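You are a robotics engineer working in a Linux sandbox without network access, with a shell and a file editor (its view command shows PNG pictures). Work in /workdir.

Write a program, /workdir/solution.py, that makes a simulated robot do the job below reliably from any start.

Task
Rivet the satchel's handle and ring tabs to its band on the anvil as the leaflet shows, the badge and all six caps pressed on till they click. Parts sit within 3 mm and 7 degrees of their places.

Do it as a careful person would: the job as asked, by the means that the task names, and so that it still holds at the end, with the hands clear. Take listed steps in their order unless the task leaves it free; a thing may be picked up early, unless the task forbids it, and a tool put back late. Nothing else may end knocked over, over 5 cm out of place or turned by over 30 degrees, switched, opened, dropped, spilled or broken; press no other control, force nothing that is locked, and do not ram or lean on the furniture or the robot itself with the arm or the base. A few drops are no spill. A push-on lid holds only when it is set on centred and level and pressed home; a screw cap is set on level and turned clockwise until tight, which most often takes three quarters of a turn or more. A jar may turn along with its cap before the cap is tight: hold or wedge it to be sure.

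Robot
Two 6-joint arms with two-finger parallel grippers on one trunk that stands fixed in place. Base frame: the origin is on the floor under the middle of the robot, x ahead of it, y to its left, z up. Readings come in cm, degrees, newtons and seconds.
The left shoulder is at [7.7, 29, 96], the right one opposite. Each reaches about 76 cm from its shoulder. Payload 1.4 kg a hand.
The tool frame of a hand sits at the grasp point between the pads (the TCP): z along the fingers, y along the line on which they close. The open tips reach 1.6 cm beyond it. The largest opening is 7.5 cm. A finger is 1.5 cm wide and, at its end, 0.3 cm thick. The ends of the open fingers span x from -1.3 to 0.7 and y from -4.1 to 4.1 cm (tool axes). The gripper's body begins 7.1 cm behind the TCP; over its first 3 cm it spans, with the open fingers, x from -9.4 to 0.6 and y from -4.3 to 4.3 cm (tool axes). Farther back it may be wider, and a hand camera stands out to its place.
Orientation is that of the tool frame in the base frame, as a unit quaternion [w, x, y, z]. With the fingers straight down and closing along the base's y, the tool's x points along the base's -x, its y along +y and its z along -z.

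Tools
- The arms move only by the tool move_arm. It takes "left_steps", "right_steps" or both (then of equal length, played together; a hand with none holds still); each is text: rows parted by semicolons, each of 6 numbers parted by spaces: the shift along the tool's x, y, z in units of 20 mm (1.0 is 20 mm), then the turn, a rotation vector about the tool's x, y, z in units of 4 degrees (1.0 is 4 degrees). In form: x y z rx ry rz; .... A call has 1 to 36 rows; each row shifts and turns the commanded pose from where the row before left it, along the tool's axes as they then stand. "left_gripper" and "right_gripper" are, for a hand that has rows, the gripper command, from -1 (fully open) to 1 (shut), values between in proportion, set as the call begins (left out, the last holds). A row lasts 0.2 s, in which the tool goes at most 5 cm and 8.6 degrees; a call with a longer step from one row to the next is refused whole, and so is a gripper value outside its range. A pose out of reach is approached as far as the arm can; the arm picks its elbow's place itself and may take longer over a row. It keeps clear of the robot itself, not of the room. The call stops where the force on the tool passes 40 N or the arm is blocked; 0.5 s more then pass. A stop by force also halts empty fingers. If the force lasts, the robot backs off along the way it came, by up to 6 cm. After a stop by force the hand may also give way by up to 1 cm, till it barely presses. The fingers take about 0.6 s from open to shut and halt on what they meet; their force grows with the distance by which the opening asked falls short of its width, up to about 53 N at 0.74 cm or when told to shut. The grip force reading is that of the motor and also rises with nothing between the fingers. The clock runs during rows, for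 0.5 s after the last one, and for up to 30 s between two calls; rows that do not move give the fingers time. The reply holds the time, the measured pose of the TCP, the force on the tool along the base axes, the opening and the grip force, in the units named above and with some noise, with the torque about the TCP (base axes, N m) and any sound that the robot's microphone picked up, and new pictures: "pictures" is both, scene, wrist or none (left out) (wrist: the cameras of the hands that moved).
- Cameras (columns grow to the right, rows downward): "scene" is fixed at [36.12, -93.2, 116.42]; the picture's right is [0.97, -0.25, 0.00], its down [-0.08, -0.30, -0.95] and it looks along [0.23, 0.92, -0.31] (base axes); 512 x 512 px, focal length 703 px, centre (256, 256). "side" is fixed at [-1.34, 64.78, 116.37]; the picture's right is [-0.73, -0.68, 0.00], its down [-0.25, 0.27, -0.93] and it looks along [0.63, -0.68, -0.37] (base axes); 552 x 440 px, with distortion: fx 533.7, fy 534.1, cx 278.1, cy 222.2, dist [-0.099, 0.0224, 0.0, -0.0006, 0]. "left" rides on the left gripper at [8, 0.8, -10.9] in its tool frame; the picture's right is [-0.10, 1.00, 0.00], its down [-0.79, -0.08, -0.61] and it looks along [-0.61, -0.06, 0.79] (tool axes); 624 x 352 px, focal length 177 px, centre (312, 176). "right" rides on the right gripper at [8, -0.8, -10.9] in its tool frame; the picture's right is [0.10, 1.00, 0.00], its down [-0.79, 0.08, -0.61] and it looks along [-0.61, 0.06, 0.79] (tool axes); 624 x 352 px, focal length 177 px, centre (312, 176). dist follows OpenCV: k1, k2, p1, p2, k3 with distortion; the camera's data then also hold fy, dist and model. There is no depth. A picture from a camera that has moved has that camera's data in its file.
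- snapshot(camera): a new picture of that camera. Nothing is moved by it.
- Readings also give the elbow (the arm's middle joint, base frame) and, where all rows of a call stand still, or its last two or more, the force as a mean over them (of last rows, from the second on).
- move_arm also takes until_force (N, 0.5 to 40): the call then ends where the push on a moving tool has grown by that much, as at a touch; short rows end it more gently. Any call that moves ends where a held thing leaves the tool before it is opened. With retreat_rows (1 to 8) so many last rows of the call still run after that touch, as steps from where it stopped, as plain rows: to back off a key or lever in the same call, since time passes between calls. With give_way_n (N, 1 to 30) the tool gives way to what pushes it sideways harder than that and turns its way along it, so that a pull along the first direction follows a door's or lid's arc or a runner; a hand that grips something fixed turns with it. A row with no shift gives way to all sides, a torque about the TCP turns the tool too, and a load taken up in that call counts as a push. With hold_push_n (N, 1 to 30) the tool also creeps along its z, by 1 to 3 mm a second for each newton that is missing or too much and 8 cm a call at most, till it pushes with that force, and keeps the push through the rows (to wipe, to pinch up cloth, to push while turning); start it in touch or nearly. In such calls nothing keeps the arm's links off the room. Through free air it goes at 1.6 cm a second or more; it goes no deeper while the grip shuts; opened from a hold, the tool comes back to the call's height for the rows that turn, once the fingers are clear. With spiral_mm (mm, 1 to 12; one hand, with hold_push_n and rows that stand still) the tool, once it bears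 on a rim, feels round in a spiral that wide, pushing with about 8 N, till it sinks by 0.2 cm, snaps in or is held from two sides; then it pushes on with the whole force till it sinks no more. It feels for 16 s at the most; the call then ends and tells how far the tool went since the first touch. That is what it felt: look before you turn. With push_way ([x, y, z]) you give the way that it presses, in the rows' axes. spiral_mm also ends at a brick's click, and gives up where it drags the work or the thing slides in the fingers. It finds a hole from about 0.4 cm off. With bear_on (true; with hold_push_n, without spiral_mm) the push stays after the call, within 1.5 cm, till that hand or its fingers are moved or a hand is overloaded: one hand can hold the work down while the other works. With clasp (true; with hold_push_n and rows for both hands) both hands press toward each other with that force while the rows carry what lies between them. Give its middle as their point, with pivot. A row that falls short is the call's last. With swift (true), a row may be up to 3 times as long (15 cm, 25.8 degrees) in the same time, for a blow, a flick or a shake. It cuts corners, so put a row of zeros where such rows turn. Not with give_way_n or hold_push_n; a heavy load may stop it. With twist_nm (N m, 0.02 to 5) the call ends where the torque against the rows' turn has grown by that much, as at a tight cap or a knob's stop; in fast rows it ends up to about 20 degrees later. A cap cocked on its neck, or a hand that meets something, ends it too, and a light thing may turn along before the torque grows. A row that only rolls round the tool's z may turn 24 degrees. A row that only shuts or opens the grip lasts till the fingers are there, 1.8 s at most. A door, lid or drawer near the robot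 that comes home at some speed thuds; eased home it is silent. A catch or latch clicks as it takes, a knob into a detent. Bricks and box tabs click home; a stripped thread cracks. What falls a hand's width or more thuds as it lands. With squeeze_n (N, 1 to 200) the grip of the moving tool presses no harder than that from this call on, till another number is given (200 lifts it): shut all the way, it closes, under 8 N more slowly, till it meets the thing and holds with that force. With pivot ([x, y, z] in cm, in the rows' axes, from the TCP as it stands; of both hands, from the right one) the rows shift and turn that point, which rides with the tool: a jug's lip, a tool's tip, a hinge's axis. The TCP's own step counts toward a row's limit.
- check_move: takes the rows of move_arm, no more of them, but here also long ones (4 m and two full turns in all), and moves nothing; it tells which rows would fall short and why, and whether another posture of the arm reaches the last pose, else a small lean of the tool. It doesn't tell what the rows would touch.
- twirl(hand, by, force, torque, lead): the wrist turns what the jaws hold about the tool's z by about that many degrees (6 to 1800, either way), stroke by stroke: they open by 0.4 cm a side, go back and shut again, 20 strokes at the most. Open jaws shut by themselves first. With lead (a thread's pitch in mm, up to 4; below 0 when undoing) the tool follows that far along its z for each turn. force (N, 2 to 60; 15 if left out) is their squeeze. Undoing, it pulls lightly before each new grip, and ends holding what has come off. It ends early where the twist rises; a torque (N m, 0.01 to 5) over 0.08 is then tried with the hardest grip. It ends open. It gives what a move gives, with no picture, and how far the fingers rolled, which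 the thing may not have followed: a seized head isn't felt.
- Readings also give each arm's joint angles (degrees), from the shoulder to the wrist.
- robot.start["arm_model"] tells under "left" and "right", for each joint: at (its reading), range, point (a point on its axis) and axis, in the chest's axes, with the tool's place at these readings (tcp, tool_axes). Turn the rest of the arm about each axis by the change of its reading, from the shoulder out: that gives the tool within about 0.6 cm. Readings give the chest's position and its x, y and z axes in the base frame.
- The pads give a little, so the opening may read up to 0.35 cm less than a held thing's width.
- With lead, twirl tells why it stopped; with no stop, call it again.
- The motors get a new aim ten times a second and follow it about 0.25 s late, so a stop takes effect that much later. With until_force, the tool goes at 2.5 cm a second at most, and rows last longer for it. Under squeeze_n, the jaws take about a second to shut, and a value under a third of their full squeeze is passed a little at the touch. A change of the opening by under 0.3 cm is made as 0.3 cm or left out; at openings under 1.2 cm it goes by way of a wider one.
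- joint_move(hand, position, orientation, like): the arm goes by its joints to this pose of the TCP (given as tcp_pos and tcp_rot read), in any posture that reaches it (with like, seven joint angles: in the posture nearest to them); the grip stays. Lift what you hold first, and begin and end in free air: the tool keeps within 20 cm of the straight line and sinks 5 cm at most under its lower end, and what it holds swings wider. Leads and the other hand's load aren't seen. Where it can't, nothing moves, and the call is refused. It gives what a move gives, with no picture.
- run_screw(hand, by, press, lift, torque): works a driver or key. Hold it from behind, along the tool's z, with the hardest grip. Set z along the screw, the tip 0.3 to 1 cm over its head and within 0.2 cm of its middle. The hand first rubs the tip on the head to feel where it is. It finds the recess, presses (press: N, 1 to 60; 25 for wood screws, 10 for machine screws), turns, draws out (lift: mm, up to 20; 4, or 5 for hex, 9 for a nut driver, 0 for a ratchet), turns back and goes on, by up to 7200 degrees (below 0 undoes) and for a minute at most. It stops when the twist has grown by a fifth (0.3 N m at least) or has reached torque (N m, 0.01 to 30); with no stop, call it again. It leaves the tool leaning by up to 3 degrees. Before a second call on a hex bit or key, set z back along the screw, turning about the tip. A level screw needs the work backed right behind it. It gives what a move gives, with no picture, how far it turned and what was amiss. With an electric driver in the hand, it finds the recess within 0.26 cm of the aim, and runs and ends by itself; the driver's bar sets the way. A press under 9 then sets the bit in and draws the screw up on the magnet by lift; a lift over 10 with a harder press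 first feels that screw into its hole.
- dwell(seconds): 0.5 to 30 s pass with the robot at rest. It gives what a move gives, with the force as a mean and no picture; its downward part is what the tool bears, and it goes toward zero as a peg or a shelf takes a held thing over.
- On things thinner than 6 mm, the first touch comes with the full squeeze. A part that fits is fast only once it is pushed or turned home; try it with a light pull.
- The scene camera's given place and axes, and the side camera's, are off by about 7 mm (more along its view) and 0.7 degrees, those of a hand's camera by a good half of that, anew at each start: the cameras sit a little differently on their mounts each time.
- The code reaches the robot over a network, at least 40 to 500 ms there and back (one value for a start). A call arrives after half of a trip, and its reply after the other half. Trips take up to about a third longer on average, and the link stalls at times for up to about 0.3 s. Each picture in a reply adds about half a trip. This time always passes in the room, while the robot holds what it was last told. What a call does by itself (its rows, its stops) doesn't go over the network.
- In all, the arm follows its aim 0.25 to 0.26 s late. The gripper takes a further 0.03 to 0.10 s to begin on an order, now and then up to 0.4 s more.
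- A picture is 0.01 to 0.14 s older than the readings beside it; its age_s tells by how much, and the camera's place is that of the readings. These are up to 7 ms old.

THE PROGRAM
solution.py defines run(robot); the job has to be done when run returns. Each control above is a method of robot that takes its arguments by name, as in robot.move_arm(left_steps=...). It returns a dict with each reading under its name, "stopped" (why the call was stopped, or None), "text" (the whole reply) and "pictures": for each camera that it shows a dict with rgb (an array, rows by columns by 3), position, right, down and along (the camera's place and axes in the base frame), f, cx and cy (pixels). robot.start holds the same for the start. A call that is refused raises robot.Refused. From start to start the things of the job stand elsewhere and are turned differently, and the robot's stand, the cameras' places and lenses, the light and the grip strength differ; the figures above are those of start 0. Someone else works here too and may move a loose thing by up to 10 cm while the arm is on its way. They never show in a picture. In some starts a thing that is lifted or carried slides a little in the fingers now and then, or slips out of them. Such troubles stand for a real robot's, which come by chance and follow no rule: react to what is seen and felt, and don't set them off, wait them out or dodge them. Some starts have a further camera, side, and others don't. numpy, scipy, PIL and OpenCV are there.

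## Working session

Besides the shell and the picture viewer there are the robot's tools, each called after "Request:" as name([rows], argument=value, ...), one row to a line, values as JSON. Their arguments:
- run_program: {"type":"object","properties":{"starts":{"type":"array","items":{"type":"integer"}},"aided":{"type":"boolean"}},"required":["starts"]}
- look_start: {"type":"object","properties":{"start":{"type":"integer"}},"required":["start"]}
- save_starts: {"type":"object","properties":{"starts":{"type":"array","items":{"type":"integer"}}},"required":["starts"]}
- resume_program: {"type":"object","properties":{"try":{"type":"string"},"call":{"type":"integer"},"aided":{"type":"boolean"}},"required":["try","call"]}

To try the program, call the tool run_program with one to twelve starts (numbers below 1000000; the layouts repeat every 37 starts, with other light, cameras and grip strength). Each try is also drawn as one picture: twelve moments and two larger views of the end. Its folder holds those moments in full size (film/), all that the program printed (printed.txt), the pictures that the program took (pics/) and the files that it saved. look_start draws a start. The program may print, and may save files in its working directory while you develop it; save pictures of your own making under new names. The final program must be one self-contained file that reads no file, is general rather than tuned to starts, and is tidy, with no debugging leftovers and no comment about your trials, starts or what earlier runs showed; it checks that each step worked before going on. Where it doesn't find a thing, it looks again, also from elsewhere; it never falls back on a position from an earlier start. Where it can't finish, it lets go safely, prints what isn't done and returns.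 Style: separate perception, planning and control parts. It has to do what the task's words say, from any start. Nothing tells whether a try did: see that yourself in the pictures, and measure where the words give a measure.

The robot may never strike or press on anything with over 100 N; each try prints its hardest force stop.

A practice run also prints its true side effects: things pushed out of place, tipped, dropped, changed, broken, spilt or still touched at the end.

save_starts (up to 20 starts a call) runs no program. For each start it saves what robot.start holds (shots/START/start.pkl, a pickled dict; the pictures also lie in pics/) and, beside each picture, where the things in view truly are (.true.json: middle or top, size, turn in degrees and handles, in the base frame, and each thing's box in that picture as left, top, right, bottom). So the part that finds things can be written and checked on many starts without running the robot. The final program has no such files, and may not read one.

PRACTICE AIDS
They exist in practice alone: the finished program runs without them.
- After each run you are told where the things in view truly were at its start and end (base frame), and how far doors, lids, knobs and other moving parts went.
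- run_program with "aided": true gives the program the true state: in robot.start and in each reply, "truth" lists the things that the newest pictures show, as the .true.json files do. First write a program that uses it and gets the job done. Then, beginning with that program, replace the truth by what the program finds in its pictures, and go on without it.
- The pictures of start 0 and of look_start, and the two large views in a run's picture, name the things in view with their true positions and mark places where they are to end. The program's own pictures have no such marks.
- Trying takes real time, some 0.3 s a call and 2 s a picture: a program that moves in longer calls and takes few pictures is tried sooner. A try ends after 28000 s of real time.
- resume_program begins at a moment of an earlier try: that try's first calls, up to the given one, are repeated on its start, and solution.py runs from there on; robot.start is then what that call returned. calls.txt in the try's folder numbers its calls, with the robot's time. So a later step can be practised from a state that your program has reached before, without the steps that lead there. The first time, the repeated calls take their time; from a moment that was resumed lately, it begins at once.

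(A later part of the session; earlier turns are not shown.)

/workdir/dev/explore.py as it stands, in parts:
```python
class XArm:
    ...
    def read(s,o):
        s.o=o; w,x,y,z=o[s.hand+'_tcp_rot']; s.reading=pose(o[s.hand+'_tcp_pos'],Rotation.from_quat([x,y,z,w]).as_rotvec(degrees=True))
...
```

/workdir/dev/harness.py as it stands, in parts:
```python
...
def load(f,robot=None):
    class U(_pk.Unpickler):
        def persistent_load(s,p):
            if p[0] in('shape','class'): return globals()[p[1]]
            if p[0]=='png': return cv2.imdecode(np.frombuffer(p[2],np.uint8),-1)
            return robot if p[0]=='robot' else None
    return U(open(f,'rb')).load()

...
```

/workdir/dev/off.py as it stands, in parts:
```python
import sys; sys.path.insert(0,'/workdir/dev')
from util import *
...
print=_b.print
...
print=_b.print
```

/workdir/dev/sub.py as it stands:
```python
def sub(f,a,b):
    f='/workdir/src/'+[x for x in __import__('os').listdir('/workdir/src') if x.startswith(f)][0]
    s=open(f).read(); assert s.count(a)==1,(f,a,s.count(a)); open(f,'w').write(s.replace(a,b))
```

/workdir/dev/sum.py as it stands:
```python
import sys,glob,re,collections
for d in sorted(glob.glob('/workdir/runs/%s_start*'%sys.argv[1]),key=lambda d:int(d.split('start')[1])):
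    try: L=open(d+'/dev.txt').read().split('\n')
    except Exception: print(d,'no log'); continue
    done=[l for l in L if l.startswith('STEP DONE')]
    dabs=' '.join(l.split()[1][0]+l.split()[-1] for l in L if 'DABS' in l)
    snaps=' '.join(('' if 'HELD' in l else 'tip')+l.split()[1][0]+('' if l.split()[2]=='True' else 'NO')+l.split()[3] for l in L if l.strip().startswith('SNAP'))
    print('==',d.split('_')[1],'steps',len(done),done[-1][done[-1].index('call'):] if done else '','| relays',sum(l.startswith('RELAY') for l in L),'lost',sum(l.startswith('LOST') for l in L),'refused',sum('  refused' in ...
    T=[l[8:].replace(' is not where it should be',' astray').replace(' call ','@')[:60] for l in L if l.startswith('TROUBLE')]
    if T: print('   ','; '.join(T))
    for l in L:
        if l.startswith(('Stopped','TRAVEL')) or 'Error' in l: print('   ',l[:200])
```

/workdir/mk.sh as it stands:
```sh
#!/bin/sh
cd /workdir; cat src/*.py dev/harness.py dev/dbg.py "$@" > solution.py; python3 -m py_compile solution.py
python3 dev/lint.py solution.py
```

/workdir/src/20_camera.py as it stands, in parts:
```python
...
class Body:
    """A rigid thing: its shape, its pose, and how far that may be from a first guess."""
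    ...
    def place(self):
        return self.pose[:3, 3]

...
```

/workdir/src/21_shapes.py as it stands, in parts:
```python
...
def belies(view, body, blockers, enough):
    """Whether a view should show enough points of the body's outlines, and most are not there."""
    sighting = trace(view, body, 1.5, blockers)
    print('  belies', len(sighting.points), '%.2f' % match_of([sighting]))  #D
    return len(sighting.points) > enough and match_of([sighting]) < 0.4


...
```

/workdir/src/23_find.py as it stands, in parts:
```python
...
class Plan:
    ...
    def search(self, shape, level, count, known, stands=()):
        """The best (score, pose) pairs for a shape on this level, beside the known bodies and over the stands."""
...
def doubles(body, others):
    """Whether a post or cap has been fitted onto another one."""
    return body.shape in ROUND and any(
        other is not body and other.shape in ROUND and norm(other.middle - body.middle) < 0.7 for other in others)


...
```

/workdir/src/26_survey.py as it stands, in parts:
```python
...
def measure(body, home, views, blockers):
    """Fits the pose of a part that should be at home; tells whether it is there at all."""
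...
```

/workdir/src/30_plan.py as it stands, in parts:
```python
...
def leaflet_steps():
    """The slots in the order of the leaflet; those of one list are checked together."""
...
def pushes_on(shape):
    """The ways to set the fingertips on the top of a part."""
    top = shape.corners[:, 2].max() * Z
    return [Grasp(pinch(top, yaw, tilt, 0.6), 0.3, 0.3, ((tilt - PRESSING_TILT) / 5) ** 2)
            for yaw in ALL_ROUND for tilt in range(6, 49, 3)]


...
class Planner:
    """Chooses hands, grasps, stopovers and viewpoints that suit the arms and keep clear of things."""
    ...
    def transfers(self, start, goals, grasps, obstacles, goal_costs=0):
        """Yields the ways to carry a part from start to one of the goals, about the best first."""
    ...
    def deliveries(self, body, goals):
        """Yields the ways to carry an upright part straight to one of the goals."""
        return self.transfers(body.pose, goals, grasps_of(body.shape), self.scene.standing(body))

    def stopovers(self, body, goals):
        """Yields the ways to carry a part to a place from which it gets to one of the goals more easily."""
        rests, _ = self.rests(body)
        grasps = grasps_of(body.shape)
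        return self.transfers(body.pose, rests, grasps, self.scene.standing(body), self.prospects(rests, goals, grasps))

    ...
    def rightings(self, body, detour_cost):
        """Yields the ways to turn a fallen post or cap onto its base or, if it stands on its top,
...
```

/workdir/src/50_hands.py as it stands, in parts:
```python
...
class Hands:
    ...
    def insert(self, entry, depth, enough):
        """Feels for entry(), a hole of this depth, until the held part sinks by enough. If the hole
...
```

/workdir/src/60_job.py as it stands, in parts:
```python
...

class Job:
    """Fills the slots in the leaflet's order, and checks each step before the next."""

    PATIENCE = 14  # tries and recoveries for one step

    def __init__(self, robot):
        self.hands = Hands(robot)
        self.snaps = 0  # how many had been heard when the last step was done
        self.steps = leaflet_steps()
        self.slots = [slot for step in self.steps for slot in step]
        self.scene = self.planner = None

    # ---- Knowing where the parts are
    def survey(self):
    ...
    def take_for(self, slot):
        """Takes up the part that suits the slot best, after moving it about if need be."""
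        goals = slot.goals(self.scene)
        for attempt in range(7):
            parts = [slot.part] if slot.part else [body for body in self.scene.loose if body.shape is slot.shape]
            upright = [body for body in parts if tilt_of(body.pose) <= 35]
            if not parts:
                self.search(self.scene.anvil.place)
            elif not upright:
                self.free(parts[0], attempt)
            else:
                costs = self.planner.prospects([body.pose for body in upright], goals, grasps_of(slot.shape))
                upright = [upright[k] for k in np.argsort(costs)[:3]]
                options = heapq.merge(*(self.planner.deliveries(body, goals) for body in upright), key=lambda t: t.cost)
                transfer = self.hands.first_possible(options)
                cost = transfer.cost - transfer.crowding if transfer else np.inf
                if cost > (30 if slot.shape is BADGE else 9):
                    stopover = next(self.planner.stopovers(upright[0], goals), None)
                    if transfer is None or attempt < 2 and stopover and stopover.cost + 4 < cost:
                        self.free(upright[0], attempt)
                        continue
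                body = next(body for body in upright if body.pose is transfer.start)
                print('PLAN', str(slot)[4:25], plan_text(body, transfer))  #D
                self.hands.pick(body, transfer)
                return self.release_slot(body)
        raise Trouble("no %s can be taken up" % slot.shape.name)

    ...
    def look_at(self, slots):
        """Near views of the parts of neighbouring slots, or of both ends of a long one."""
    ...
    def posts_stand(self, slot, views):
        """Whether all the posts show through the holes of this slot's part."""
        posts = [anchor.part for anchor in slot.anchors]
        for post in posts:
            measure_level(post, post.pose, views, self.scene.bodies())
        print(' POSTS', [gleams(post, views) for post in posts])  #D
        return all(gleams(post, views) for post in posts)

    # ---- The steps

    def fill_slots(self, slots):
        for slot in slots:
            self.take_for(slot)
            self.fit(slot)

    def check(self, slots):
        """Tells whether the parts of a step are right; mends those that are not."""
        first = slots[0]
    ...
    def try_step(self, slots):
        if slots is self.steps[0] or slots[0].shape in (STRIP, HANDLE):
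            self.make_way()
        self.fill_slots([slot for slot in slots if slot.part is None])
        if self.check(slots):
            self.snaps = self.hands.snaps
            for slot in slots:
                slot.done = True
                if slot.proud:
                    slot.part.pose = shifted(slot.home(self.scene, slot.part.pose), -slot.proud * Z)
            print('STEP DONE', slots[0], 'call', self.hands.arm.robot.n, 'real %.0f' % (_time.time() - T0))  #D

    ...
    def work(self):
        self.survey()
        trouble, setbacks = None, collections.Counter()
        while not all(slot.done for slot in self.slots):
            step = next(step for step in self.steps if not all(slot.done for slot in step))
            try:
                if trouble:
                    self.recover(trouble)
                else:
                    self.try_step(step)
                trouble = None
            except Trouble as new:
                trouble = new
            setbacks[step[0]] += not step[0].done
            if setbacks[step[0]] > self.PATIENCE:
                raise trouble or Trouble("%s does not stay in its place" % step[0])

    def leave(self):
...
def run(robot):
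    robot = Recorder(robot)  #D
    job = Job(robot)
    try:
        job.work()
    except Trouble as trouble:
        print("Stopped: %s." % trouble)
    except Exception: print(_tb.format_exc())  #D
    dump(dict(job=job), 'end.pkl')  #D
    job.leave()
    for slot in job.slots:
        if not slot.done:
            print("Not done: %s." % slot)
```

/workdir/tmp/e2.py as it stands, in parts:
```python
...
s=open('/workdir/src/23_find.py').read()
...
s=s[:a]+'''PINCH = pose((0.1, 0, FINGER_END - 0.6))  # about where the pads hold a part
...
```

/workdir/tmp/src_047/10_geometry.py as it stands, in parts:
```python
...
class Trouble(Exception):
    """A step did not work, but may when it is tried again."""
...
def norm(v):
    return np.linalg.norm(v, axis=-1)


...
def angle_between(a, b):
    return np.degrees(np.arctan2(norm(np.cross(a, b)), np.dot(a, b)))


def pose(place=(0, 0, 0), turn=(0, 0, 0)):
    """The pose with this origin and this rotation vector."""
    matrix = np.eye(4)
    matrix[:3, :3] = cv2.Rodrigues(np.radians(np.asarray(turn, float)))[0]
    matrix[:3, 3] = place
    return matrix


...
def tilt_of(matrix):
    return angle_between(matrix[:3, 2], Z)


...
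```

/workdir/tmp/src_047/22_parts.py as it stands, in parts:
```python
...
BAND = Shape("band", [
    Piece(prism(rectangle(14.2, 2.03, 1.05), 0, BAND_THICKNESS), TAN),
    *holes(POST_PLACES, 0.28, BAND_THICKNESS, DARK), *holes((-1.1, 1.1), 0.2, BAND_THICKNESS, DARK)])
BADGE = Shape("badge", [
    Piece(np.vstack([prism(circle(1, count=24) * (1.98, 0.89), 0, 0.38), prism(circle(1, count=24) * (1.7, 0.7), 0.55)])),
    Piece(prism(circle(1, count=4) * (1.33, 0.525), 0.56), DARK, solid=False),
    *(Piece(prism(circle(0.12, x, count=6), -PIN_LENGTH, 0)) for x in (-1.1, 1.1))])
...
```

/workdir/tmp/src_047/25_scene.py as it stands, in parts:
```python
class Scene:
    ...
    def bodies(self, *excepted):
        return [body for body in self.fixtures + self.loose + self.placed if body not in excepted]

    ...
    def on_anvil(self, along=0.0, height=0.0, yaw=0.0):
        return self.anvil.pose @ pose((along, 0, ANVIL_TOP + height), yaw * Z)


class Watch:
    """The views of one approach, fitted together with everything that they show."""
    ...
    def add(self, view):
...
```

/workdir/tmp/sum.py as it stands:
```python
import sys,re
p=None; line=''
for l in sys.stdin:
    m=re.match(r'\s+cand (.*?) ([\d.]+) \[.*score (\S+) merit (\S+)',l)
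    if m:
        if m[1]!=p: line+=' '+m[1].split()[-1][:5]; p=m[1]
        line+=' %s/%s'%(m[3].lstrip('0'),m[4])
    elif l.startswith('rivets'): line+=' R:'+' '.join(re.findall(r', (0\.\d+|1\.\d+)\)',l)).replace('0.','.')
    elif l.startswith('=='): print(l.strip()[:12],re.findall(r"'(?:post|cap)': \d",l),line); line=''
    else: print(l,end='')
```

```bash
cd /workdir && python3 - <<'E'
import sys; sys.path.insert(0,'/workdir/dev')
from sub import sub
sub('23','norm(other.middle - body.middle) < 0.7','norm(other.middle - body.middle) < 0.6')
sub('60','''    PATIENCE = 14  # tries and recoveries for one step
''','''    PATIENCE, TIME_LIMIT = 14, 8000  # tries and recoveries for one step; seconds for them all
''')
sub('60','''            if not parts:
                self.search(self.scene.anvil.place)
''','''            if not parts:
                self.search(self.scene.anvil.place)
                if all(body.shape is not slot.shape for body in self.scene.loose):
                    break
''')
sub('60','''    # ---- The steps
''','''    def band_stays(self):
        """Whether the band, with all that is on it, is still on the anvil."""
        slot = next(slot for slot in self.slots if slot.shape is BAND)
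        view = Watch(self.scene).add(self.hands.arm.view())
        return not belies(view, slot.part, self.scene.bodies(), 40) or measure(
            Body(BAND, slot.part.pose), slot.part.pose, self.look_at([slot]), self.scene.bodies(slot.part))

    # ---- The steps
''')
sub('60','''        if self.check(slots):
            self.snaps = self.hands.snaps
''','''        if self.check(slots):
            if slots[0].proud and not self.band_stays():
                for slot in self.slots:
                    slot.done = False
                raise Hopeless("the band has come off the anvil")
            self.snaps = self.hands.snaps
''')
sub('60','''class Job:
''','''class Hopeless(Exception):
    """The job cannot be finished."""


class Job:
''')
sub('60','''            if setbacks[step[0]] > self.PATIENCE:
                raise trouble or Trouble("%s does not stay in its place" % step[0])
''','''            if not step[0].done and (setbacks[step[0]] > self.PATIENCE or self.hands.arm.reply["time_s"] > self.TIME_LIMIT):
                raise Hopeless(trouble or "%s does not stay in its place" % step[0])
''')
sub('60','''    except Trouble as trouble:
        print("Stopped''','''    except (Trouble, Hopeless) as trouble:
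        print("Stopped''')
E
./mk.sh; cat > tmp/plan3.py <<'E'
exec(open('/workdir/dev/off.py').read())
import sys,time
from multiprocessing import Pool
Body.sunk=-np.inf
def one(d):
    S=load(d+'/survey.pkl'); sc=S['sc']; eyes=list({v.eye:0 for v in S['V']}); P=Planner(sc,eyes); slots=[s for st in leaflet_steps() for s in st]; o=[]
    t0=time.time()
    for b in sc.loose:
        goals=[g for s in slots if s.shape is b.shape for g in s.goals(sc)]
        if tilt_of(b.pose)>35: t=next(P.rightings(b,5),None); k='R'
        else:
            t=next(P.deliveries(b,goals),None); k='D'
            if t is None or t.cost-t.crowding>9:
                c=t and round(t.cost); t=next(P.stopovers(b,goals),None); k='D%s S'%c
        if t is None or t.cost>9 or 'S' in k: o.append('%s(%.0f,%.0f) %s%s'%(b.shape.name,*b.place[:2],k,t and round(t.cost)))
    B=Body(BADGE,sc.on_anvil(0,0.59)); W=[Body(s.shape,s.goals(sc)[0]) for s in slots[:8]]
    t=next(P.transfers(B.pose,[B.pose],pushes_on(BADGE),sc.fixtures+W)); o.append('push %.1f tilt %.0f'%(t.cost,angle_between((B.pose@t.grasp.fingers)[:3,2],-Z)))
    return d.split('_')[1]+': '+'; '.join(o)+' %.0fs'%(time.time()-t0)
with Pool(2) as p:
    for l in p.imap(one,[d for a in sys.argv[1:] for d in sorted(glob.glob('/workdir/runs/'+a)) if glob.glob(d+'/survey.pkl')]): print(l)
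E
python3 tmp/plan3.py '04[5-7]*' '042*'
```

```text
start10: push 0.0 tilt 12 22s
start13: push 0.0 tilt 12 35s
start15: push 0.0 tilt 12 20s
start3: push 0.0 tilt 12 10s
start6: post(41,23) D14 S14; push 0.0 tilt 12 36s
start9: push 0.0 tilt 12 11s
start37: post(55,-25) R12; push 5.4 tilt 21 12s
start39: push 0.0 tilt 12 13s
start42: ring tab(63,0) D11 S10; push 12.3 tilt 27 7s
start45: push 0.0 tilt 12 48s
start48: ring tab(69,9) D10 S10; push 0.4 tilt 15 4s
start62: band(67,19) DNone S7; strip(71,24) DNone S11; push 13.3 tilt 27 3s
start65: ring tab(60,7) D14 S1; post(38,-27) R14; push 4.8 tilt 21 8s
start68: push 6.3 tilt 21 16s
start81: push 1.0 tilt 15 6s
start82: push 0.0 tilt 12 25s
start86: post(45,-3) D9 S9; push 0.0 tilt 12 38s
start99: band(67,19) DNone S7; strip(72,24) DNone S11; push 13.4 tilt 27 3s
start0: cap(47,7) R11; post(55,-25) R41; push 5.5 tilt 21 18s
start1: push 0.0 tilt 12 7s
start16: push 0.0 tilt 12 37s
start2: push 0.0 tilt 12 12s
start21: badge(36,-14) DNone S0; push 0.0 tilt 12 9s
start25: band(67,19) DNone S7; strip(71,24) DNone S11; push 13.5 tilt 27 3s
start3: push 0.0 tilt 12 8s
start31: push 6.1 tilt 21 13s
start4: push 0.3 tilt 12 3s
start5: ring tab(63,0) D11 S10; push 12.4 tilt 27 6s
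start8: push 0.0 tilt 12 29s
start9: push 0.0 tilt 12 10s
```

Request:
run_program(starts=[51,54,55,56,57,59], aided=true)

```text
start 51: the program ran to its end; ended at 2048 s after 681 calls; force stops 0; side effects: none; picture: runs/048_start51/film.png
truly, at the start (base frame, cm): stiffening strip middle [50.4, 38.4, 76.1], turned -14.0 degrees; leather band middle [48.7, 31.9, 76.2], turned -14.0 degrees; rivet post middle [36.5, 14.9, 74.8], turned 69.0 degrees; rivet post middle [47.5, -2.7, 74.8], turned 107.0 degrees; rivet post middle [36.1, -13.7, 74.8], turned 177.0 degrees; rivet post middle [34.7, -6.5, 74.8], turned -138.0 degrees; rivet post middle [37.7, -8.7, 74.8], turned 9.0 degrees; rivet post middle [48.5, 4.5, 74.8], turned 120.0 degrees; leather handle middle [59.4, 8.9, 76.7], turned -83.0 degrees; ring tab middle [38.3, -1.9, 75.5], turned 132.0 degrees; ring tab middle [42.6, 5.8, 75.5], turned -120.0 degrees; rivet cap middle [67.0, -16.8, 74.5], turned -40.0 degrees; rivet cap middle [59.3, -12.4, 74.5], turned -99.0 degrees; rivet cap middle [50.1, 11.6, 75.3], turned 173.0 degrees; rivet cap middle [65.8, 9.5, 74.5], turned -81.0 degrees; rivet cap middle [42.4, -13.3, 75.7], turned 35.0 degrees
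truly, at the end (base frame, cm): stiffening strip middle [52.5, 9.0, 76.7], turned -90.0 degrees; leather band middle [52.4, 9.1, 76.9], turned -90.0 degrees; rivet post middle [52.4, -3.1, 77.2], turned 105.0 degrees; leather handle middle [52.4, 9.1, 79.7], turned -90.0 degrees; ring tab middle [52.5, 21.6, 78.6], turned 86.0 degrees; ring tab middle [52.4, -3.5, 78.6], turned -92.0 degrees; rivet cap middle [52.4, -0.6, 78.0], turned -15.0 degrees; rivet cap middle [52.4, 1.5, 78.0], turned -83.0 degrees; rivet cap middle [52.5, 21.1, 78.0], turned -143.0 degrees; rivet cap middle [52.5, 16.5, 78.0], turned -110.0 degrees; rivet cap middle [52.5, 18.6, 78.0], turned 122.0 degrees; rivet cap middle [70.1, 0.4, 74.5], turned 112.0 degrees; oval badge middle [52.4, 9.1, 77.2], turned -90.0 degrees; thumb nut middle [43.5, 51.0, 75.1], turned -90.0 degrees; thumb nut middle [43.5, 57.0, 75.1], turned -90.0 degrees; strap rest middle [49.5, 35.0, 75.0], turned -104.0 degrees

start 54: the program ran to its end; ended at 2360 s after 776 calls; force stops 0; side effects: none; picture: runs/048_start54/film.png
truly, at the start (base frame, cm): stiffening strip middle [39.9, 38.2, 76.1], turned 5.0 degrees; leather band middle [40.5, 31.5, 76.2], turned 5.0 degrees; rivet post middle [31.5, -14.4, 74.8], turned 85.0 degrees; rivet post middle [37.4, 9.1, 74.8], turned -166.0 degrees; rivet post middle [28.1, 8.1, 74.8], turned -85.0 degrees; leather handle middle [62.9, 4.9, 76.7], turned 87.0 degrees; ring tab middle [53.3, 11.9, 75.5], turned 35.0 degrees; ring tab middle [30.8, -8.1, 75.5], turned 64.0 degrees; rivet cap middle [33.2, 11.9, 74.5], turned -18.0 degrees; rivet cap middle [30.6, 19.9, 74.5], turned -114.0 degrees; rivet cap middle [41.6, -0.9, 74.5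], turned -8.0 degrees; rivet cap middle [55.3, 18.8, 74.5], turned -175.0 degrees; rivet cap middle [44.5, 8.1, 75.3], turned -112.0 degrees; oval badge middle [37.1, 3.1, 75.6], turned -77.0 degrees; badge rest middle [37.1, 3.1, 74.7], turned -77.0 degrees; strap rest middle [40.2, 34.7, 75.0], turned -85.0 degrees
truly, at the end (base frame, cm): stiffening strip middle [47.4, 9.0, 76.7], turned -90.0 degrees; leather band middle [47.5, 9.0, 76.9], turned -90.0 degrees; rivet post middle [47.4, 21.1, 77.2], turned -77.0 degrees; rivet post middle [47.5, 18.6, 77.2], turned 12.0 degrees; leather handle middle [47.4, 9.0, 79.7], turned 90.0 degrees; ring tab middle [47.3, -3.8, 78.6], turned -92.0 degrees; ring tab middle [47.4, 21.6, 78.6], turned 102.0 degrees; rivet cap middle [47.4, 1.5, 78.0], turned -92.0 degrees; rivet cap middle [47.4, -3.2, 78.0], turned 97.0 degrees; rivet cap middle [47.5, 18.6, 78.0], turned -8.0 degrees; rivet cap middle [47.4, -0.6, 78.0], turned 97.0 degrees; rivet cap middle [47.5, 16.4, 78.0], turned 95.0 degrees; rivet cap middle [47.4, 21.1, 78.0], turned -127.0 degrees; oval badge middle [47.5, 9.0, 77.2], turned -90.0 degrees; thumb nut middle [38.5, 51.0, 75.1], turned -90.0 degrees; strap rest middle [40.2, 34.7, 75.0], turned -85.0 degrees

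start 55: the program ran to its end; ended at 2281 s after 695 calls; force stops 0; side effects: none; picture: runs/048_start55/film.png
truly, at the start (base frame, cm): stiffening strip middle [42.4, 34.7, 76.1], turned -29.0 degrees; leather band middle [39.2, 28.8, 76.2], turned -29.0 degrees; rivet post middle [46.6, -17.2, 74.8], turned -106.0 degrees; rivet post middle [37.5, 2.2, 74.8], turned 150.0 degrees; rivet post middle [23.5, -27.0, 74.8], turned 168.0 degrees; rivet post middle [29.6, -15.4, 76.0], turned -28.0 degrees; rivet post middle [53.7, -20.9, 74.8], turned -40.0 degrees; leather handle middle [48.7, -4.6, 76.7], turned -87.0 degrees; ring tab middle [32.9, 4.6, 75.5], turned 62.0 degrees; ring tab middle [26.0, -7.7, 75.5], turned 62.0 degrees; rivet cap middle [51.1, 16.4, 74.5], turned 24.0 degrees; rivet cap middle [50.2, -22.9, 74.5], turned -142.0 degrees; rivet cap middle [52.7, 10.6, 74.5], turned -150.0 degrees; rivet cap middle [48.6, 8.5, 74.5], turned 110.0 degrees; rivet cap middle [35.8, 10.2, 74.5], turned -34.0 degrees; rivet cap middle [33.4, -21.5, 75.7], turned -124.0 degrees
truly, at the end (base frame, cm): stiffening strip middle [42.5, 3.9, 76.7], turned -90.0 degrees; leather band middle [42.5, 3.9, 76.9], turned -90.0 degrees; rivet post middle [42.5, -8.2, 77.2], turned -13.0 degrees; rivet post middle [42.5, 13.5, 77.2], turned -122.0 degrees; rivet post middle [42.4, -3.5, 77.2], turned -46.0 degrees; rivet post middle [42.4, 11.4, 77.2], turned 56.0 degrees; rivet post middle [42.5, -5.7, 77.2], turned 154.0 degrees; leather handle middle [42.4, 3.9, 79.7], turned -90.0 degrees; ring tab middle [42.5, 16.5, 78.6], turned 90.0 degrees; ring tab middle [42.4, -8.7, 78.6], turned -90.0 degrees; rivet cap middle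 [42.4, 16.0, 78.0], turned -158.0 degrees; rivet cap middle [42.4, -3.5, 78.0], turned -66.0 degrees; rivet cap middle [42.5, -5.7, 78.0], turned -121.0 degrees; rivet cap middle [42.4, 11.4, 78.0], turned -176.0 degrees; rivet cap middle [42.5, 13.5, 78.0], turned 10.0 degrees; rivet cap middle [42.5, -8.2, 78.0], turned 9.0 degrees

start 56: the program ran to its end; ended at 1947 s after 648 calls; force stops 0; side effects: none; picture: runs/048_start56/film.png
truly, at the start (base frame, cm): stiffening strip middle [39.5, 25.8, 76.1], turned -2.0 degrees; leather band middle [39.2, 19.1, 76.2], turned -2.0 degrees; rivet post middle [40.1, -2.6, 75.6], turned 98.0 degrees; rivet post middle [52.3, -19.0, 74.8], turned -161.0 degrees; rivet post middle [27.7, -20.9, 74.8], turned 53.0 degrees; rivet post middle [37.7, 1.4, 74.4], turned 80.0 degrees; rivet post middle [58.1, -0.6, 74.8], turned 147.0 degrees; rivet post middle [55.9, -17.4, 74.8], turned -67.0 degrees; leather handle middle [52.3, -2.8, 76.7], turned -90.0 degrees; ring tab middle [34.7, -3.8, 75.5], turned 65.0 degrees; ring tab middle [60.3, -10.9, 75.5], turned 153.0 degrees; rivet cap middle [56.9, 5.6, 74.5], turned -38.0 degrees; rivet cap middle [34.1, -16.0, 74.5], turned -17.0 degrees; rivet cap middle [27.2, -13.4, 74.5], turned -160.0 degrees; rivet cap middle [46.9, 5.2, 74.5], turned -53.0 degrees; rivet cap middle [48.5, -14.4, 74.5], turned 88.0 degrees
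truly, at the end (base frame, cm): stiffening strip middle [42.5, -1.0, 76.7], turned -90.0 degrees; leather band middle [42.5, -1.0, 76.9], turned -90.0 degrees; rivet post middle [42.6, 8.5, 77.2], turned -56.0 degrees; rivet post middle [42.4, -13.1, 77.2], turned 126.0 degrees; rivet post middle [42.4, -8.6, 77.2], turned -105.0 degrees; rivet post middle [42.6, 6.5, 77.2], turned -147.0 degrees; rivet post middle [42.5, 11.0, 77.2], turned -77.0 degrees; leather handle middle [42.5, -1.0, 79.7], turned -90.0 degrees; ring tab middle [42.4, 11.6, 78.6], turned 91.0 degrees; ring tab middle [42.3, -13.6, 78.6], turned -90.0 degrees; rivet cap middle [42.4, -13.1, 78.0], turned -72.0 degrees; rivet cap middle [42.4, -8.6, 78.0], turned 10.0 degrees; rivet cap middle [42.4, -10.7, 78.0], turned -70.0 degrees; rivet cap middle [42.5, 11.0, 78.0], turned -142.0 degrees; rivet cap middle [42.6, 8.5, 78.0], turned 160.0 degrees; rivet cap middle [42.6, 6.5, 78.0], turned -116.0 degrees

start 57: the program ran to its end; ended at 1862 s after 634 calls; force stops 0; side effects: none; picture: runs/048_start57/film.png
truly, at the start (base frame, cm): stiffening strip middle [42.3, 44.6, 76.1], turned -9.0 degrees; leather band middle [41.3, 38.0, 76.2], turned -9.0 degrees; rivet post middle [37.2, 27.9, 74.8], turned 19.0 degrees; rivet post middle [51.7, 5.6, 74.8], turned 7.0 degrees; rivet post middle [40.7, -0.3, 74.8], turned 119.0 degrees; rivet post middle [27.5, 7.6, 74.8], turned -146.0 degrees; rivet post middle [30.6, 17.7, 74.8], turned 140.0 degrees; rivet post middle [55.3, 16.3, 74.8], turned 43.0 degrees; leather handle middle [58.3, 0.6, 76.7], turned 100.0 degrees; ring tab middle [36.0, 22.7, 75.5], turned 63.0 degrees; ring tab middle [41.4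, 15.9, 75.5], turned -1.0 degrees; rivet cap middle [28.5, -13.4, 74.5], turned 16.0 degrees; rivet cap middle [59.3, 20.4, 74.5], turned 104.0 degrees; rivet cap middle [31.8, -3.8, 74.5], turned -112.0 degrees; rivet cap middle [34.4, 13.7, 74.5], turned -150.0 degrees; rivet cap middle [64.2, 21.6, 74.5], turned 47.0 degrees
truly, at the end (base frame, cm): stiffening strip middle [47.4, 13.9, 76.7], turned -90.0 degrees; leather band middle [47.4, 13.9, 76.9], turned -90.0 degrees; rivet post middle [47.5, 6.4, 77.2], turned -75.0 degrees; rivet post middle [47.5, 26.0, 77.2], turned -145.0 degrees; rivet post middle [47.5, 23.5, 77.2], turned -56.0 degrees; rivet post middle [47.4, 4.4, 77.2], turned -57.0 degrees; rivet post middle [47.4, 1.9, 77.2], turned 44.0 degrees; leather handle middle [47.4, 13.9, 79.7], turned 90.0 degrees; ring tab middle [47.5, 26.5, 78.6], turned 97.0 degrees; ring tab middle [47.3, 1.3, 78.6], turned -92.0 degrees; rivet cap middle [47.5, 6.4, 78.0], turned 45.0 degrees; rivet cap middle [47.4, 4.4, 78.0], turned 39.0 degrees; rivet cap middle [47.4, 21.4, 78.0], turned -68.0 degrees; rivet cap middle [47.5, 26.0, 78.0], turned -118.0 degrees; rivet cap middle [47.4, 1.9, 78.0], turned -42.0 degrees; rivet cap middle [47.5, 23.5, 78.0], turned -150.0 degrees

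start 59: the program ran to its end; ended at 3180 s after 1122 calls; force stops 0; side effects: none; picture: runs/048_start59/film.png
truly, at the start (base frame, cm): stiffening strip middle [46.1, 31.9, 76.1], turned 6.0 degrees; leather band middle [46.7, 25.2, 76.2], turned 6.0 degrees; rivet post middle [39.7, -13.9, 74.8], turned -135.0 degrees; rivet post middle [26.9, -22.7, 74.8], turned 138.0 degrees; rivet post middle [30.3, -1.7, 74.8], turned 26.0 degrees; rivet post middle [31.1, -6.8, 74.8], turned -151.0 degrees; rivet post middle [43.2, -28.4, 76.0], turned -4.0 degrees; rivet post middle [41.2, -4.0, 74.8], turned -114.0 degrees; leather handle middle [56.9, -13.0, 76.7], turned 65.0 degrees; ring tab middle [57.8, 2.2, 75.5], turned 135.0 degrees; ring tab middle [57.8, 9.6, 75.5], turned -151.0 degrees; rivet cap middle [38.3, -10.3, 74.5], turned 161.0 degrees; rivet cap middle [36.4, 7.5, 74.5], turned -66.0 degrees; rivet cap middle [30.3, -17.0, 74.5], turned 65.0 degrees; rivet cap middle [51.4, -28.5, 74.5], turned 74.0 degrees; rivet cap middle [31.2, -23.3, 74.5], turned 45.0 degrees
truly, at the end (base frame, cm): stiffening strip middle [47.6, -0.9, 76.7], turned -90.0 degrees; leather band middle [47.6, -0.9, 76.9], turned -90.0 degrees; rivet post middle [47.6, -10.5, 77.2], turned -33.0 degrees; rivet post middle [47.5, -8.5, 77.2], turned -104.0 degrees; rivet post middle [47.6, 11.1, 77.2], turned 125.0 degrees; rivet post middle [47.6, 8.6, 77.2], turned -56.0 degrees; rivet post middle [47.6, -13.1, 77.2], turned -12.0 degrees; rivet post middle [47.6, 6.5, 77.2], turned -103.0 degrees; leather handle middle [47.6, -0.9, 79.7], turned 90.0 degrees; ring tab middle [47.6, 11.7, 78.6], turned 90.0 degrees; ring tab middle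 [47.6, -13.5, 78.6], turned -92.0 degrees; rivet cap middle [47.6, 8.6, 78.0], turned 176.0 degrees; rivet cap middle [47.6, 11.1, 78.0], turned -36.0 degrees; rivet cap middle [47.6, 6.5, 78.0], turned 93.0 degrees; rivet cap middle [31.6, 5.1, 74.6], turned 45.0 degrees; rivet cap middle [47.5, -8.5, 78.0], turned -32.0 degrees
```

```bash
cd /workdir; python3 dev/sum.py 048; grep -nE "^(TROUBLE|PLAN|RELAY|STEP| RESULT|EXAMINED|LOST|Stopped|Not done|PUSH|  SNAP|  DABS|STOCK)" runs/048_start51/dev.txt | cut -c1-220 | tail -42
```

```text
== start51 steps 13 call 648 real 2207 | relays 1 lost 0 refused 0 | dabs p2 p3 p5 p3 p5 p3 s7 b1 b3 r1 r1 h2 c1 c1 c1 c2 c1 | snaps tipb29 c20 c20 c33 c29 c25
    there is no room for the fingers at the post@312; a cap astray@657; no hand gets at a cap@673; no hand gets at a cap@674; no hand gets at a cap@675; no hand gets at a cap@676; no hand gets at a cap@677; no hand gets at a cap@678
    Stopped: no hand gets at a cap.
== start54 steps 13 call 774 real 2670 | relays 1 lost 0 refused 0 | dabs p2 p2 p10 p8 p3 p5 s7 b1 b2 r1 r2 h9 c1 c1 c1 c1 c1 c2 | snaps tipb20 c25 c20 c20 c33 c20 c20
== start55 steps 13 call 693 real 3021 | relays 0 lost 0 refused 0 | dabs p28 p7 p3 p2 p8 p3 s4 b4 b1 r1 r1 h1 c1 c1 c19 c1 c1 c1 | snaps tipb33 c20 c20 c29 c29 c25 c29
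    the badge does not go into its place@407
== start56 steps 13 call 646 real 2797 | relays 1 lost 0 refused 0 | dabs p1 p10 p2 p1 p2 p3 s1 b2 b2 r1 r1 h14 c1 c3 c1 c2 c2 c10 | snaps tipb20 c29 c29 c20 c20 c29 c29
== start57 steps 13 call 632 real 2343 | relays 0 lost 0 refused 0 | dabs p2 p10 p4 p2 p2 p2 s4 b7 b2 r1 r1 h1 c1 c1 c1 c1 c5 c8 | snaps tipb20 c20 c20 c20 c29 c29 c20
    the handle has turned between the fingers@441
== start59 steps 14 call 984 real 3655 | relays 5 lost 0 refused 0 | dabs p2 p2 p4 p5 p2 p8 s6 p3 s9 b6 b2 r1 r1 h1 c10 c1 c1 c1 c3 c26 c18 | snaps tipb25 c20 cNO33 tipcNO39 tipcNO29 c20 c33 c20 cNO39
    the strip does not go over the posts@356; a post astray@371; a cap astray@806; the cap does not go into its place@880
        if s.n==LIMIT: raise RuntimeError('call limit')
    RuntimeError: call limit
247: RESULT ring tab at 12.1 cm f q 0.80 [ 0.03  0.04 -0.03 -0.08  0.49  0.43] T [52.5, 21.7, 78.6] y90 t0 call 484
248:STEP DONE the ring tab at 12.1 cm from the anvil's middle call 484 real 1392
249:PLAN ring tab at -12.1 cm  ring tab [42.3  6.3 74. ]->[52.  -3.1 77.1] right cost 0.6 tilt 25->25 az -31->-0 at [1.6 0.1 1.7]
261:  DABS ring tab right 1
262: RESULT ring tab at -12.1 cm  q 0.75 [ 0.11 -0.08  0.   -0.02 -0.78  0.95] T [52.6, -3.8, 78.6] y-90 t0 call 513
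263:STEP DONE the ring tab at -12.1 cm from the anvil's middle call 513 real 1491
264:PLAN handle at 0.0 cm from handle [58.8  8.9 74. ]->[52.   9.  77.1] left cost 1.3 tilt 29->29 az -83->-90 at [-0.4 -0.2  3.7]
279:  DABS handle left 2
280: RESULT handle at 0.0 cm from q 0.80 [-0.07 -0.03  0.03 -0.02 -0.94 -0.08] T [52.4, 8.9, 79.7] y-90 t0 call 546
281:STEP DONE the handle at 0.0 cm from the anvil's middle call 546 real 1632
282:PLAN cap at 12.1 cm from t cap [43.8  1.  74. ]->[52.  21.1 77.6] left cost 0.7 tilt 10->10 az -135->-75 at [-0.2 -0.2  0.3]
293:  DABS cap left 1
296:  SNAPHELD cap True 20 tilt 10 r 47 w 1.09 [ 0.02  0.   -0.13  0.12  0.37  0.26]
298:STEP DONE the cap at 12.1 cm from the anvil's middle call 565 real 1736
299:PLAN cap at 9.6 cm from th cap [ 41.8 -13.4  75.2]->[52.  18.6 77.6] left cost 1.7 tilt 30->30 az -45->45 at [ 0.2 -0.2  0.5]
310:  DABS cap left 1
313:  SNAPHELD cap True 20 tilt 30 r 47 w 1.1 [ 0.03  0.04 -0.08  0.17 -0.2   0.15]
315:STEP DONE the cap at 9.6 cm from the anvil's middle call 586 real 1803
316:PLAN cap at 7.5 cm from th cap [65.2  9.5 73.9]->[52.  16.5 77.6] left cost 4.9 tilt 45->45 az -60->-90 at [ 0.1 -0.2  0.6]
327:  DABS cap left 1
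333:  SNAPHELD cap True 33 tilt 46 r 48 w 1.09 [-0.13 -0.17 -0.17 -1.16 -0.16  0.02]
335:STEP DONE the cap at 7.5 cm from the anvil's middle call 607 real 1939
336:PLAN cap at -7.5 cm from t cap [ 58.7 -12.5  74. ]->[52.   1.5 77.6] right cost 0.9 tilt 30->30 az 0->15 at [0.3 0.  0.5]
348:  DABS cap right 2
353:  SNAPHELD cap True 29 tilt 31 r 55 w 1.1 [-0.03 -0.03 -0.17  0.48 -0.64 -0.1 ]
355:STEP DONE the cap at -7.5 cm from the anvil's middle call 629 real 2097
356:PLAN cap at -9.6 cm from t cap [ 66.4 -22.1  73.9]->[52.  -0.6 77.6] right cost 1.4 tilt 40->40 az 15->45 at [0.3 0.1 0.6]
367:  DABS cap right 1
371:  SNAPHELD cap True 25 tilt 42 r 54 w 1.1 [-0.09  0.   -0.13 -0.07 -0.43 -0.13]
373:STEP DONE the cap at -9.6 cm from the anvil's middle call 648 real 2207
374:PLAN cap at -12.1 cm from  cap [69.3  0.4 73.9]->[52.  -3.1 77.6] right cost 14.2 tilt 50->50 az 30->-15 at [0.2 0.1 0.7]
381:TROUBLE a cap is not where it should be call 657
383:EXAMINED cap [69.8  0.3 74. ] t0 0.92 -> cap [70.   0.4 73.9] t0 0.95 3 T [52.4, -0.6, 78.0] y-15 t1 call 673
385:STOCK cap(70.0,0.4,73.9)
386:TROUBLE no hand gets at a cap call 673
387:TROUBLE no hand gets at a cap call 674
388:TROUBLE no hand gets at a cap call 675
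389:TROUBLE no hand gets at a cap call 676
390:TROUBLE no hand gets at a cap call 677
391:TROUBLE no hand gets at a cap call 678
392:Stopped: no hand gets at a cap.
393:Not done: the cap at -12.1 cm from the anvil's middle.
```

```bash
cd /workdir && grep -nE "^(TROUBLE|PLAN|RELAY|STEP| RESULT|EXAMINED|LOST|Stopped|Not done|PUSH|  SNAP|  DABS|STOCK)" runs/048_start59/dev.txt | cut -c1-200 | sed -n '1,16p;60,200p'
```

```text
14:EXAMINED cap [ 51.1 -28.9  75. ] t179 1.07 -> cap [ 51.  -28.9  75. ] t179 1.10 3 T [51.4, -28.5, 74.5] y74 t180 call 64
15:EXAMINED cap [ 30.8 -23.7  74.1] t0 0.96 -> cap [ 30.8 -23.7  74.1] t0 0.98 3 T [31.2, -23.3, 74.5] y45 t0 call 72
16:EXAMINED cap [ 38.  -10.6  74. ] t0 0.92 -> cap [ 37.9 -10.5  74. ] t0 0.98 3 T [38.3, -10.3, 74.5] y161 t0 call 78
17:EXAMINED cap [ 30.  -17.4  74.1] t0 0.91 -> cap [ 29.9 -17.3  74.1] t0 0.98 3 T [30.3, -17.0, 74.5] y65 t0 call 85
18:EXAMINED cap [36.1  7.4 74. ] t0 0.89 -> cap [36.1  7.4 74. ] t0 0.97 3 T [36.4, 7.5, 74.5] y-66 t0 call 92
19:EXAMINED cap [35.8 -1.2 74. ] t0 0.89 -> cap [35.7 -1.2 74. ] t0 0.96 3 T [36.4, 7.5, 74.5] y-66 t0 call 99
20:EXAMINED post [ 39.5 -14.3  74. ] t0 0.79 -> post [ 39.4 -14.3  74. ] t0 0.88 3 T [39.7, -13.9, 74.8] y-135 t0 call 106
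21:EXAMINED post [30.7 -7.1 74. ] t0 0.75 -> post [30.6 -7.  74. ] t0 0.94 3 T [31.1, -6.8, 74.8] y-151 t0 call 113
23:STOCK band(46.4,25.1,76.0) strip(45.8,31.8,76.0) handle(56.7,-13.4,74.0) badge(40.5,1.4,75.4) ring tab(58.0,1.6,74.0) ring tab(58.1,9.6,74.0) post(42.9,-28.9,75.2) post(41.0,-4.3,73.9) post(30.0,-1
25:STOCK band(46.4,25.1,76.0) strip(45.8,31.8,76.0) handle(56.7,-13.4,74.0) badge(40.5,1.4,75.4) ring tab(58.0,1.6,74.0) ring tab(58.1,9.6,74.0) post(42.9,-28.9,75.2) post(41.0,-4.3,73.9) post(30.0,-1
26:RELAY cap [ 51.  -28.9  75. ]->[ 41.3 -17.2  75. ] right cost 5.7 tilt 9->9 az 0->120 at [-0.2 -0.   0.7] tilt 180 -> 180
36:EXAMINED cap [ 41.1 -17.3  75. ] t179 9.00 -> cap [ 41.1 -17.3  74.9] t179 1.11 3 None call 137
37:RELAY cap [ 41.1 -17.3  74.9]->[31.3  4.8 75.3] right cost 3.8 tilt 45->36 az 90->-60 at [0.3 0.  0.3] tilt 180 -> 99
47:EXAMINED cap [31.3  4.8 75.3] t99 9.00 -> cap [31.2  5.  74.4] t0 0.92 3 T [31.6, 5.3, 74.6] y30 t90 call 162
48:PLAN post at 12.1 cm from  post [30.  -1.9 74. ]->[47.3 10.8 76.4] left cost 0.0 tilt 5->5 az -45->45 at [ 0.2 -0.2  0.8]
62:  DABS post left 2
250: RESULT post at -12.1 cm from q 0.84 [-0.02 -0.07 -0.04 -0.34 -1.77  0.  ] T [47.5, -13.1, 77.2] y-11 t0 call 480
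251: RESULT post at -9.6 cm from  q 0.93 [-0.01 -0.08 -0.03  0.01 -2.62 -0.  ] T [47.4, -10.6, 77.2] y-43 t0 call 480
252: RESULT post at -7.5 cm from  q 0.98 [-0.   -0.05 -0.04 -0.42 -2.11 -0.  ] T [47.5, -8.5, 77.2] y-101 t0 call 480
253:STEP DONE the post at -12.1 cm from the anvil's middle call 480 real 1239
254:PLAN strip at 0.0 cm from  strip [45.7 31.9 76.1]->[47.3 -1.3 76.6] left cost 2.4 tilt 30->30 az 6->-90 at [ 2.3  0.  -0.1]
291:  DABS strip left 9
292: RESULT strip at 0.0 cm from  q 0.89 [ 0.1  -0.1  -0.05 -0.18 -2.92 -0.31] T [47.5, -1.0, 76.7] y-90 t0 call 524
295:PLAN band at 0.0 cm from t band [46.4 25.1 76. ]->[47.3 -1.3 76.8] left cost 0.5 tilt 25->25 az 5->-90 at [-0.7  0.  -0.2]
322:  DABS band left 6
323: RESULT band at 0.0 cm from t q 0.77 [-0.   -0.11  0.01  0.13 -0.04 -0.14] T [47.4, -1.0, 76.9] y-90 t0 call 556
324:STEP DONE the band at 0.0 cm from the anvil's middle call 556 real 1540
325:PLAN badge at 0.0 cm from  badge [40.5  1.4 75.4]->[47.3 -1.3 77.2] right cost 0.5 tilt 25->25 az 87->90 at [0.5 0.  0.6]
341:  DABS badge right 2
342: RESULT badge at 0.0 cm from  q 0.92 [ 0.04 -0.    0.03  0.13 -0.34 -0.24] None call 588
343:PUSH badge [47.1 -1.3 77.2]->[47.1 -1.3 77.2] right cost 1.5 tilt 15->15 az 30->30 at [ 0.3 -0.5  0.7] r 50
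348:  SNAP badge True 25
350:STEP DONE the badge at 0.0 cm from the anvil's middle call 599 real 1695
351:PLAN ring tab at 12.1 cm f ring tab [58.   1.6 74. ]->[47.3 10.8 77.1] left cost 2.0 tilt 35->35 az -45->-90 at [1.3 0.  0.9]
363:  DABS ring tab left 1
364: RESULT ring tab at 12.1 cm f q 0.78 [-0.08  0.01  0.01  0.35  0.46  1.26] T [47.4, 11.7, 78.6] y91 t0 call 625
365:STEP DONE the ring tab at 12.1 cm from the anvil's middle call 625 real 1774
366:PLAN ring tab at -12.1 cm  ring tab [58.1  9.6 74. ]->[ 47.3 -13.4  77.1] left cost 3.7 tilt 45->45 az -61->-0 at [1.6 0.1 1.8]
378:  DABS ring tab left 1
379: RESULT ring tab at -12.1 cm  q 0.78 [ 0.01 -0.01  0.04 -0.57 -0.36  0.93] T [47.4, -13.6, 78.6] y-89 t0 call 651
380:STEP DONE the ring tab at -12.1 cm from the anvil's middle call 651 real 1861
381:PLAN handle at 0.0 cm from handle [ 56.7 -13.4  74. ]->[47.3 -1.3 77.1] right cost 0.6 tilt 26->26 az 65->90 at [ 0.4 -0.1  3.7]
393:  DABS handle right 1
394: RESULT handle at 0.0 cm from q 0.75 [-0.02  0.02  0.04 -0.3  -0.4   0.08] T [47.5, -0.9, 79.7] y90 t0 call 685
395:STEP DONE the handle at 0.0 cm from the anvil's middle call 685 real 1970
396:PLAN cap at 12.1 cm from t cap [36.2  7.4 74. ]->[47.3 10.8 77.6] left cost 0.6 tilt 15->15 az -120->-90 at [-0.2 -0.3  0.3]
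417:  DABS cap left 10
420:  SNAPHELD cap True 20 tilt 15 r 45 w 1.11 [ 0.05 -0.03 -0.11 -0.19 -0.36 -0.26]
422:STEP DONE the cap at 12.1 cm from the anvil's middle call 723 real 2157
423:PLAN cap at 9.6 cm from th cap [35.8 -1.2 74. ]->[47.3  8.3 77.6] left cost 0.6 tilt 20->20 az -135->-60 at [-0.2 -0.2  0.4]
434:  DABS cap left 1
439:  SNAPHELD cap False 33 tilt 21 r 46 w 1.09 [-0.21  0.12 -0.45  0.08  0.65  0.29]
440: RESULT cap at 9.6 cm from th q 0.86 [ 0.19  0.01  0.02 -2.45 -2.94  0.  ] T [47.6, 11.1, 78.0] y-33 t0 call 758
441:PUSH cap [47.4  8.5 77.6]->[47.4  8.5 77.6] left cost 0.0 tilt 12->12 az -45->-45 at [-0.3 -0.5  1.1] r 47
452:  SNAP cap False 39
453: RESULT cap at 9.6 cm from th q 0.89 [ 0.12 -0.03  0.02 -2.94 -2.87  0.  ] T [47.6, 11.1, 78.0] y-33 t0 call 783
454:PUSH cap [47.3  8.4 77.6]->[47.3  8.4 77.6] left cost 0.0 tilt 12->12 az -60->-60 at [-0.4 -0.4  1.1] r 47
463:  SNAP cap False 29
464: RESULT cap at 9.6 cm from th q 0.21 [ 0.25 -0.23  0.49 -4.61 -7.89  0.03] T [47.4, 11.2, 78.0] y-37 t0 call 806
465:TROUBLE a cap is not where it should be call 806
467:EXAMINED cap [45.9 10.3 77.7] t89 0.90 -> cap [45.7 10.1 77.3] t0 0.79 3 T [47.4, 11.2, 78.0] y-37 t0 call 821
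469:STOCK cap(30.8,-23.6,74.1) cap(38.0,-10.5,74.0) cap(30.0,-17.3,74.1) cap(31.4,5.0,74.4) cap(45.7,10.1,77.3)
470:PLAN cap at 9.6 cm from th cap [31.4  5.  74.4]->[47.3  8.3 77.6] left cost 0.7 tilt 10->10 az -135->-60 at [-0.2 -0.2  0.3]
515:TROUBLE the cap does not go into its place call 880
518:EXAMINED cap [31.2  4.8 74.2] t0 9.00 -> cap [31.6  4.5 74.6] t90 1.07 4 T [31.6, 5.1, 74.6] y45 t90 call 900
519:PLAN cap at 9.6 cm from th cap [ 38.  -10.5  74. ]->[47.3  8.3 77.6] left cost 0.8 tilt 25->25 az -90->-75 at [-0.  -0.3  0.4]
530:  DABS cap left 1
533:  SNAPHELD cap True 20 tilt 28 r 46 w 1.09 [-0.02 -0.04 -0.11 -0.08  0.21 -0.17]
535:STEP DONE the cap at 9.6 cm from the anvil's middle call 927 real 3370
536:PLAN cap at 7.5 cm from th cap [ 30.  -17.3  74.1]->[47.3  6.2 77.6] left cost 1.0 tilt 30->30 az -105->-75 at [-0.1 -0.3  0.5]
547:  DABS cap left 1
553:  SNAPHELD cap True 33 tilt 32 r 47 w 1.11 [-0.02 -0.06 -0.16 -0.43 -0.02  0.01]
555:STEP DONE the cap at 7.5 cm from the anvil's middle call 956 real 3514
556:PLAN cap at -7.5 cm from t cap [ 30.8 -23.6  74.1]->[47.3 -8.8 77.6] right cost 1.0 tilt 10->10 az -0->-75 at [0.1 0.  0.2]
569:  DABS cap right 3
572:  SNAPHELD cap True 20 tilt 10 r 46 w 1.11 [-0.06  0.04 -0.13  0.23  0.1   0.01]
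574:STEP DONE the cap at -7.5 cm from the anvil's middle call 984 real 3655
575:PLAN cap at -9.6 cm from t cap [45.7 10.1 77.3]->[ 47.3 -10.9  77.6] right cost 1.4 tilt 40->40 az -0->45 at [0.3 0.  0.6]
614:  DABS cap right 26
621:  SNAPHELD cap False 39 tilt 41 r 44 w 1.11 [-0.34 -0.12 -0.22 -0.3   0.66  0.16]
622: RESULT cap at -9.6 cm from t q 0.36 [-0.43 -0.16  0.06  0.5  20.14  0.05] T [47.6, -8.5, 78.0] y-32 t0 call 1057
623:PLAN cap at -9.6 cm from t cap [ 46.9 -11.   77.6]->[ 47.3 -10.9  77.6] right cost 1.4 tilt 16->30 az 28->45 at [ 0.3 -0.1  0.5]
653:  DABS cap right 18
690:EXAMINED cap [ 37.3 -15.2  74. ] t0 9.00 -> cap [ 37.3 -15.   75. ] t179 1.09 3 T [47.5, -8.5, 78.0] y-32 t0 call 1122
691:Not done: the cap at -9.6 cm from the anvil's middle.
692:Not done: the cap at -12.1 cm from the anvil's middle.
```

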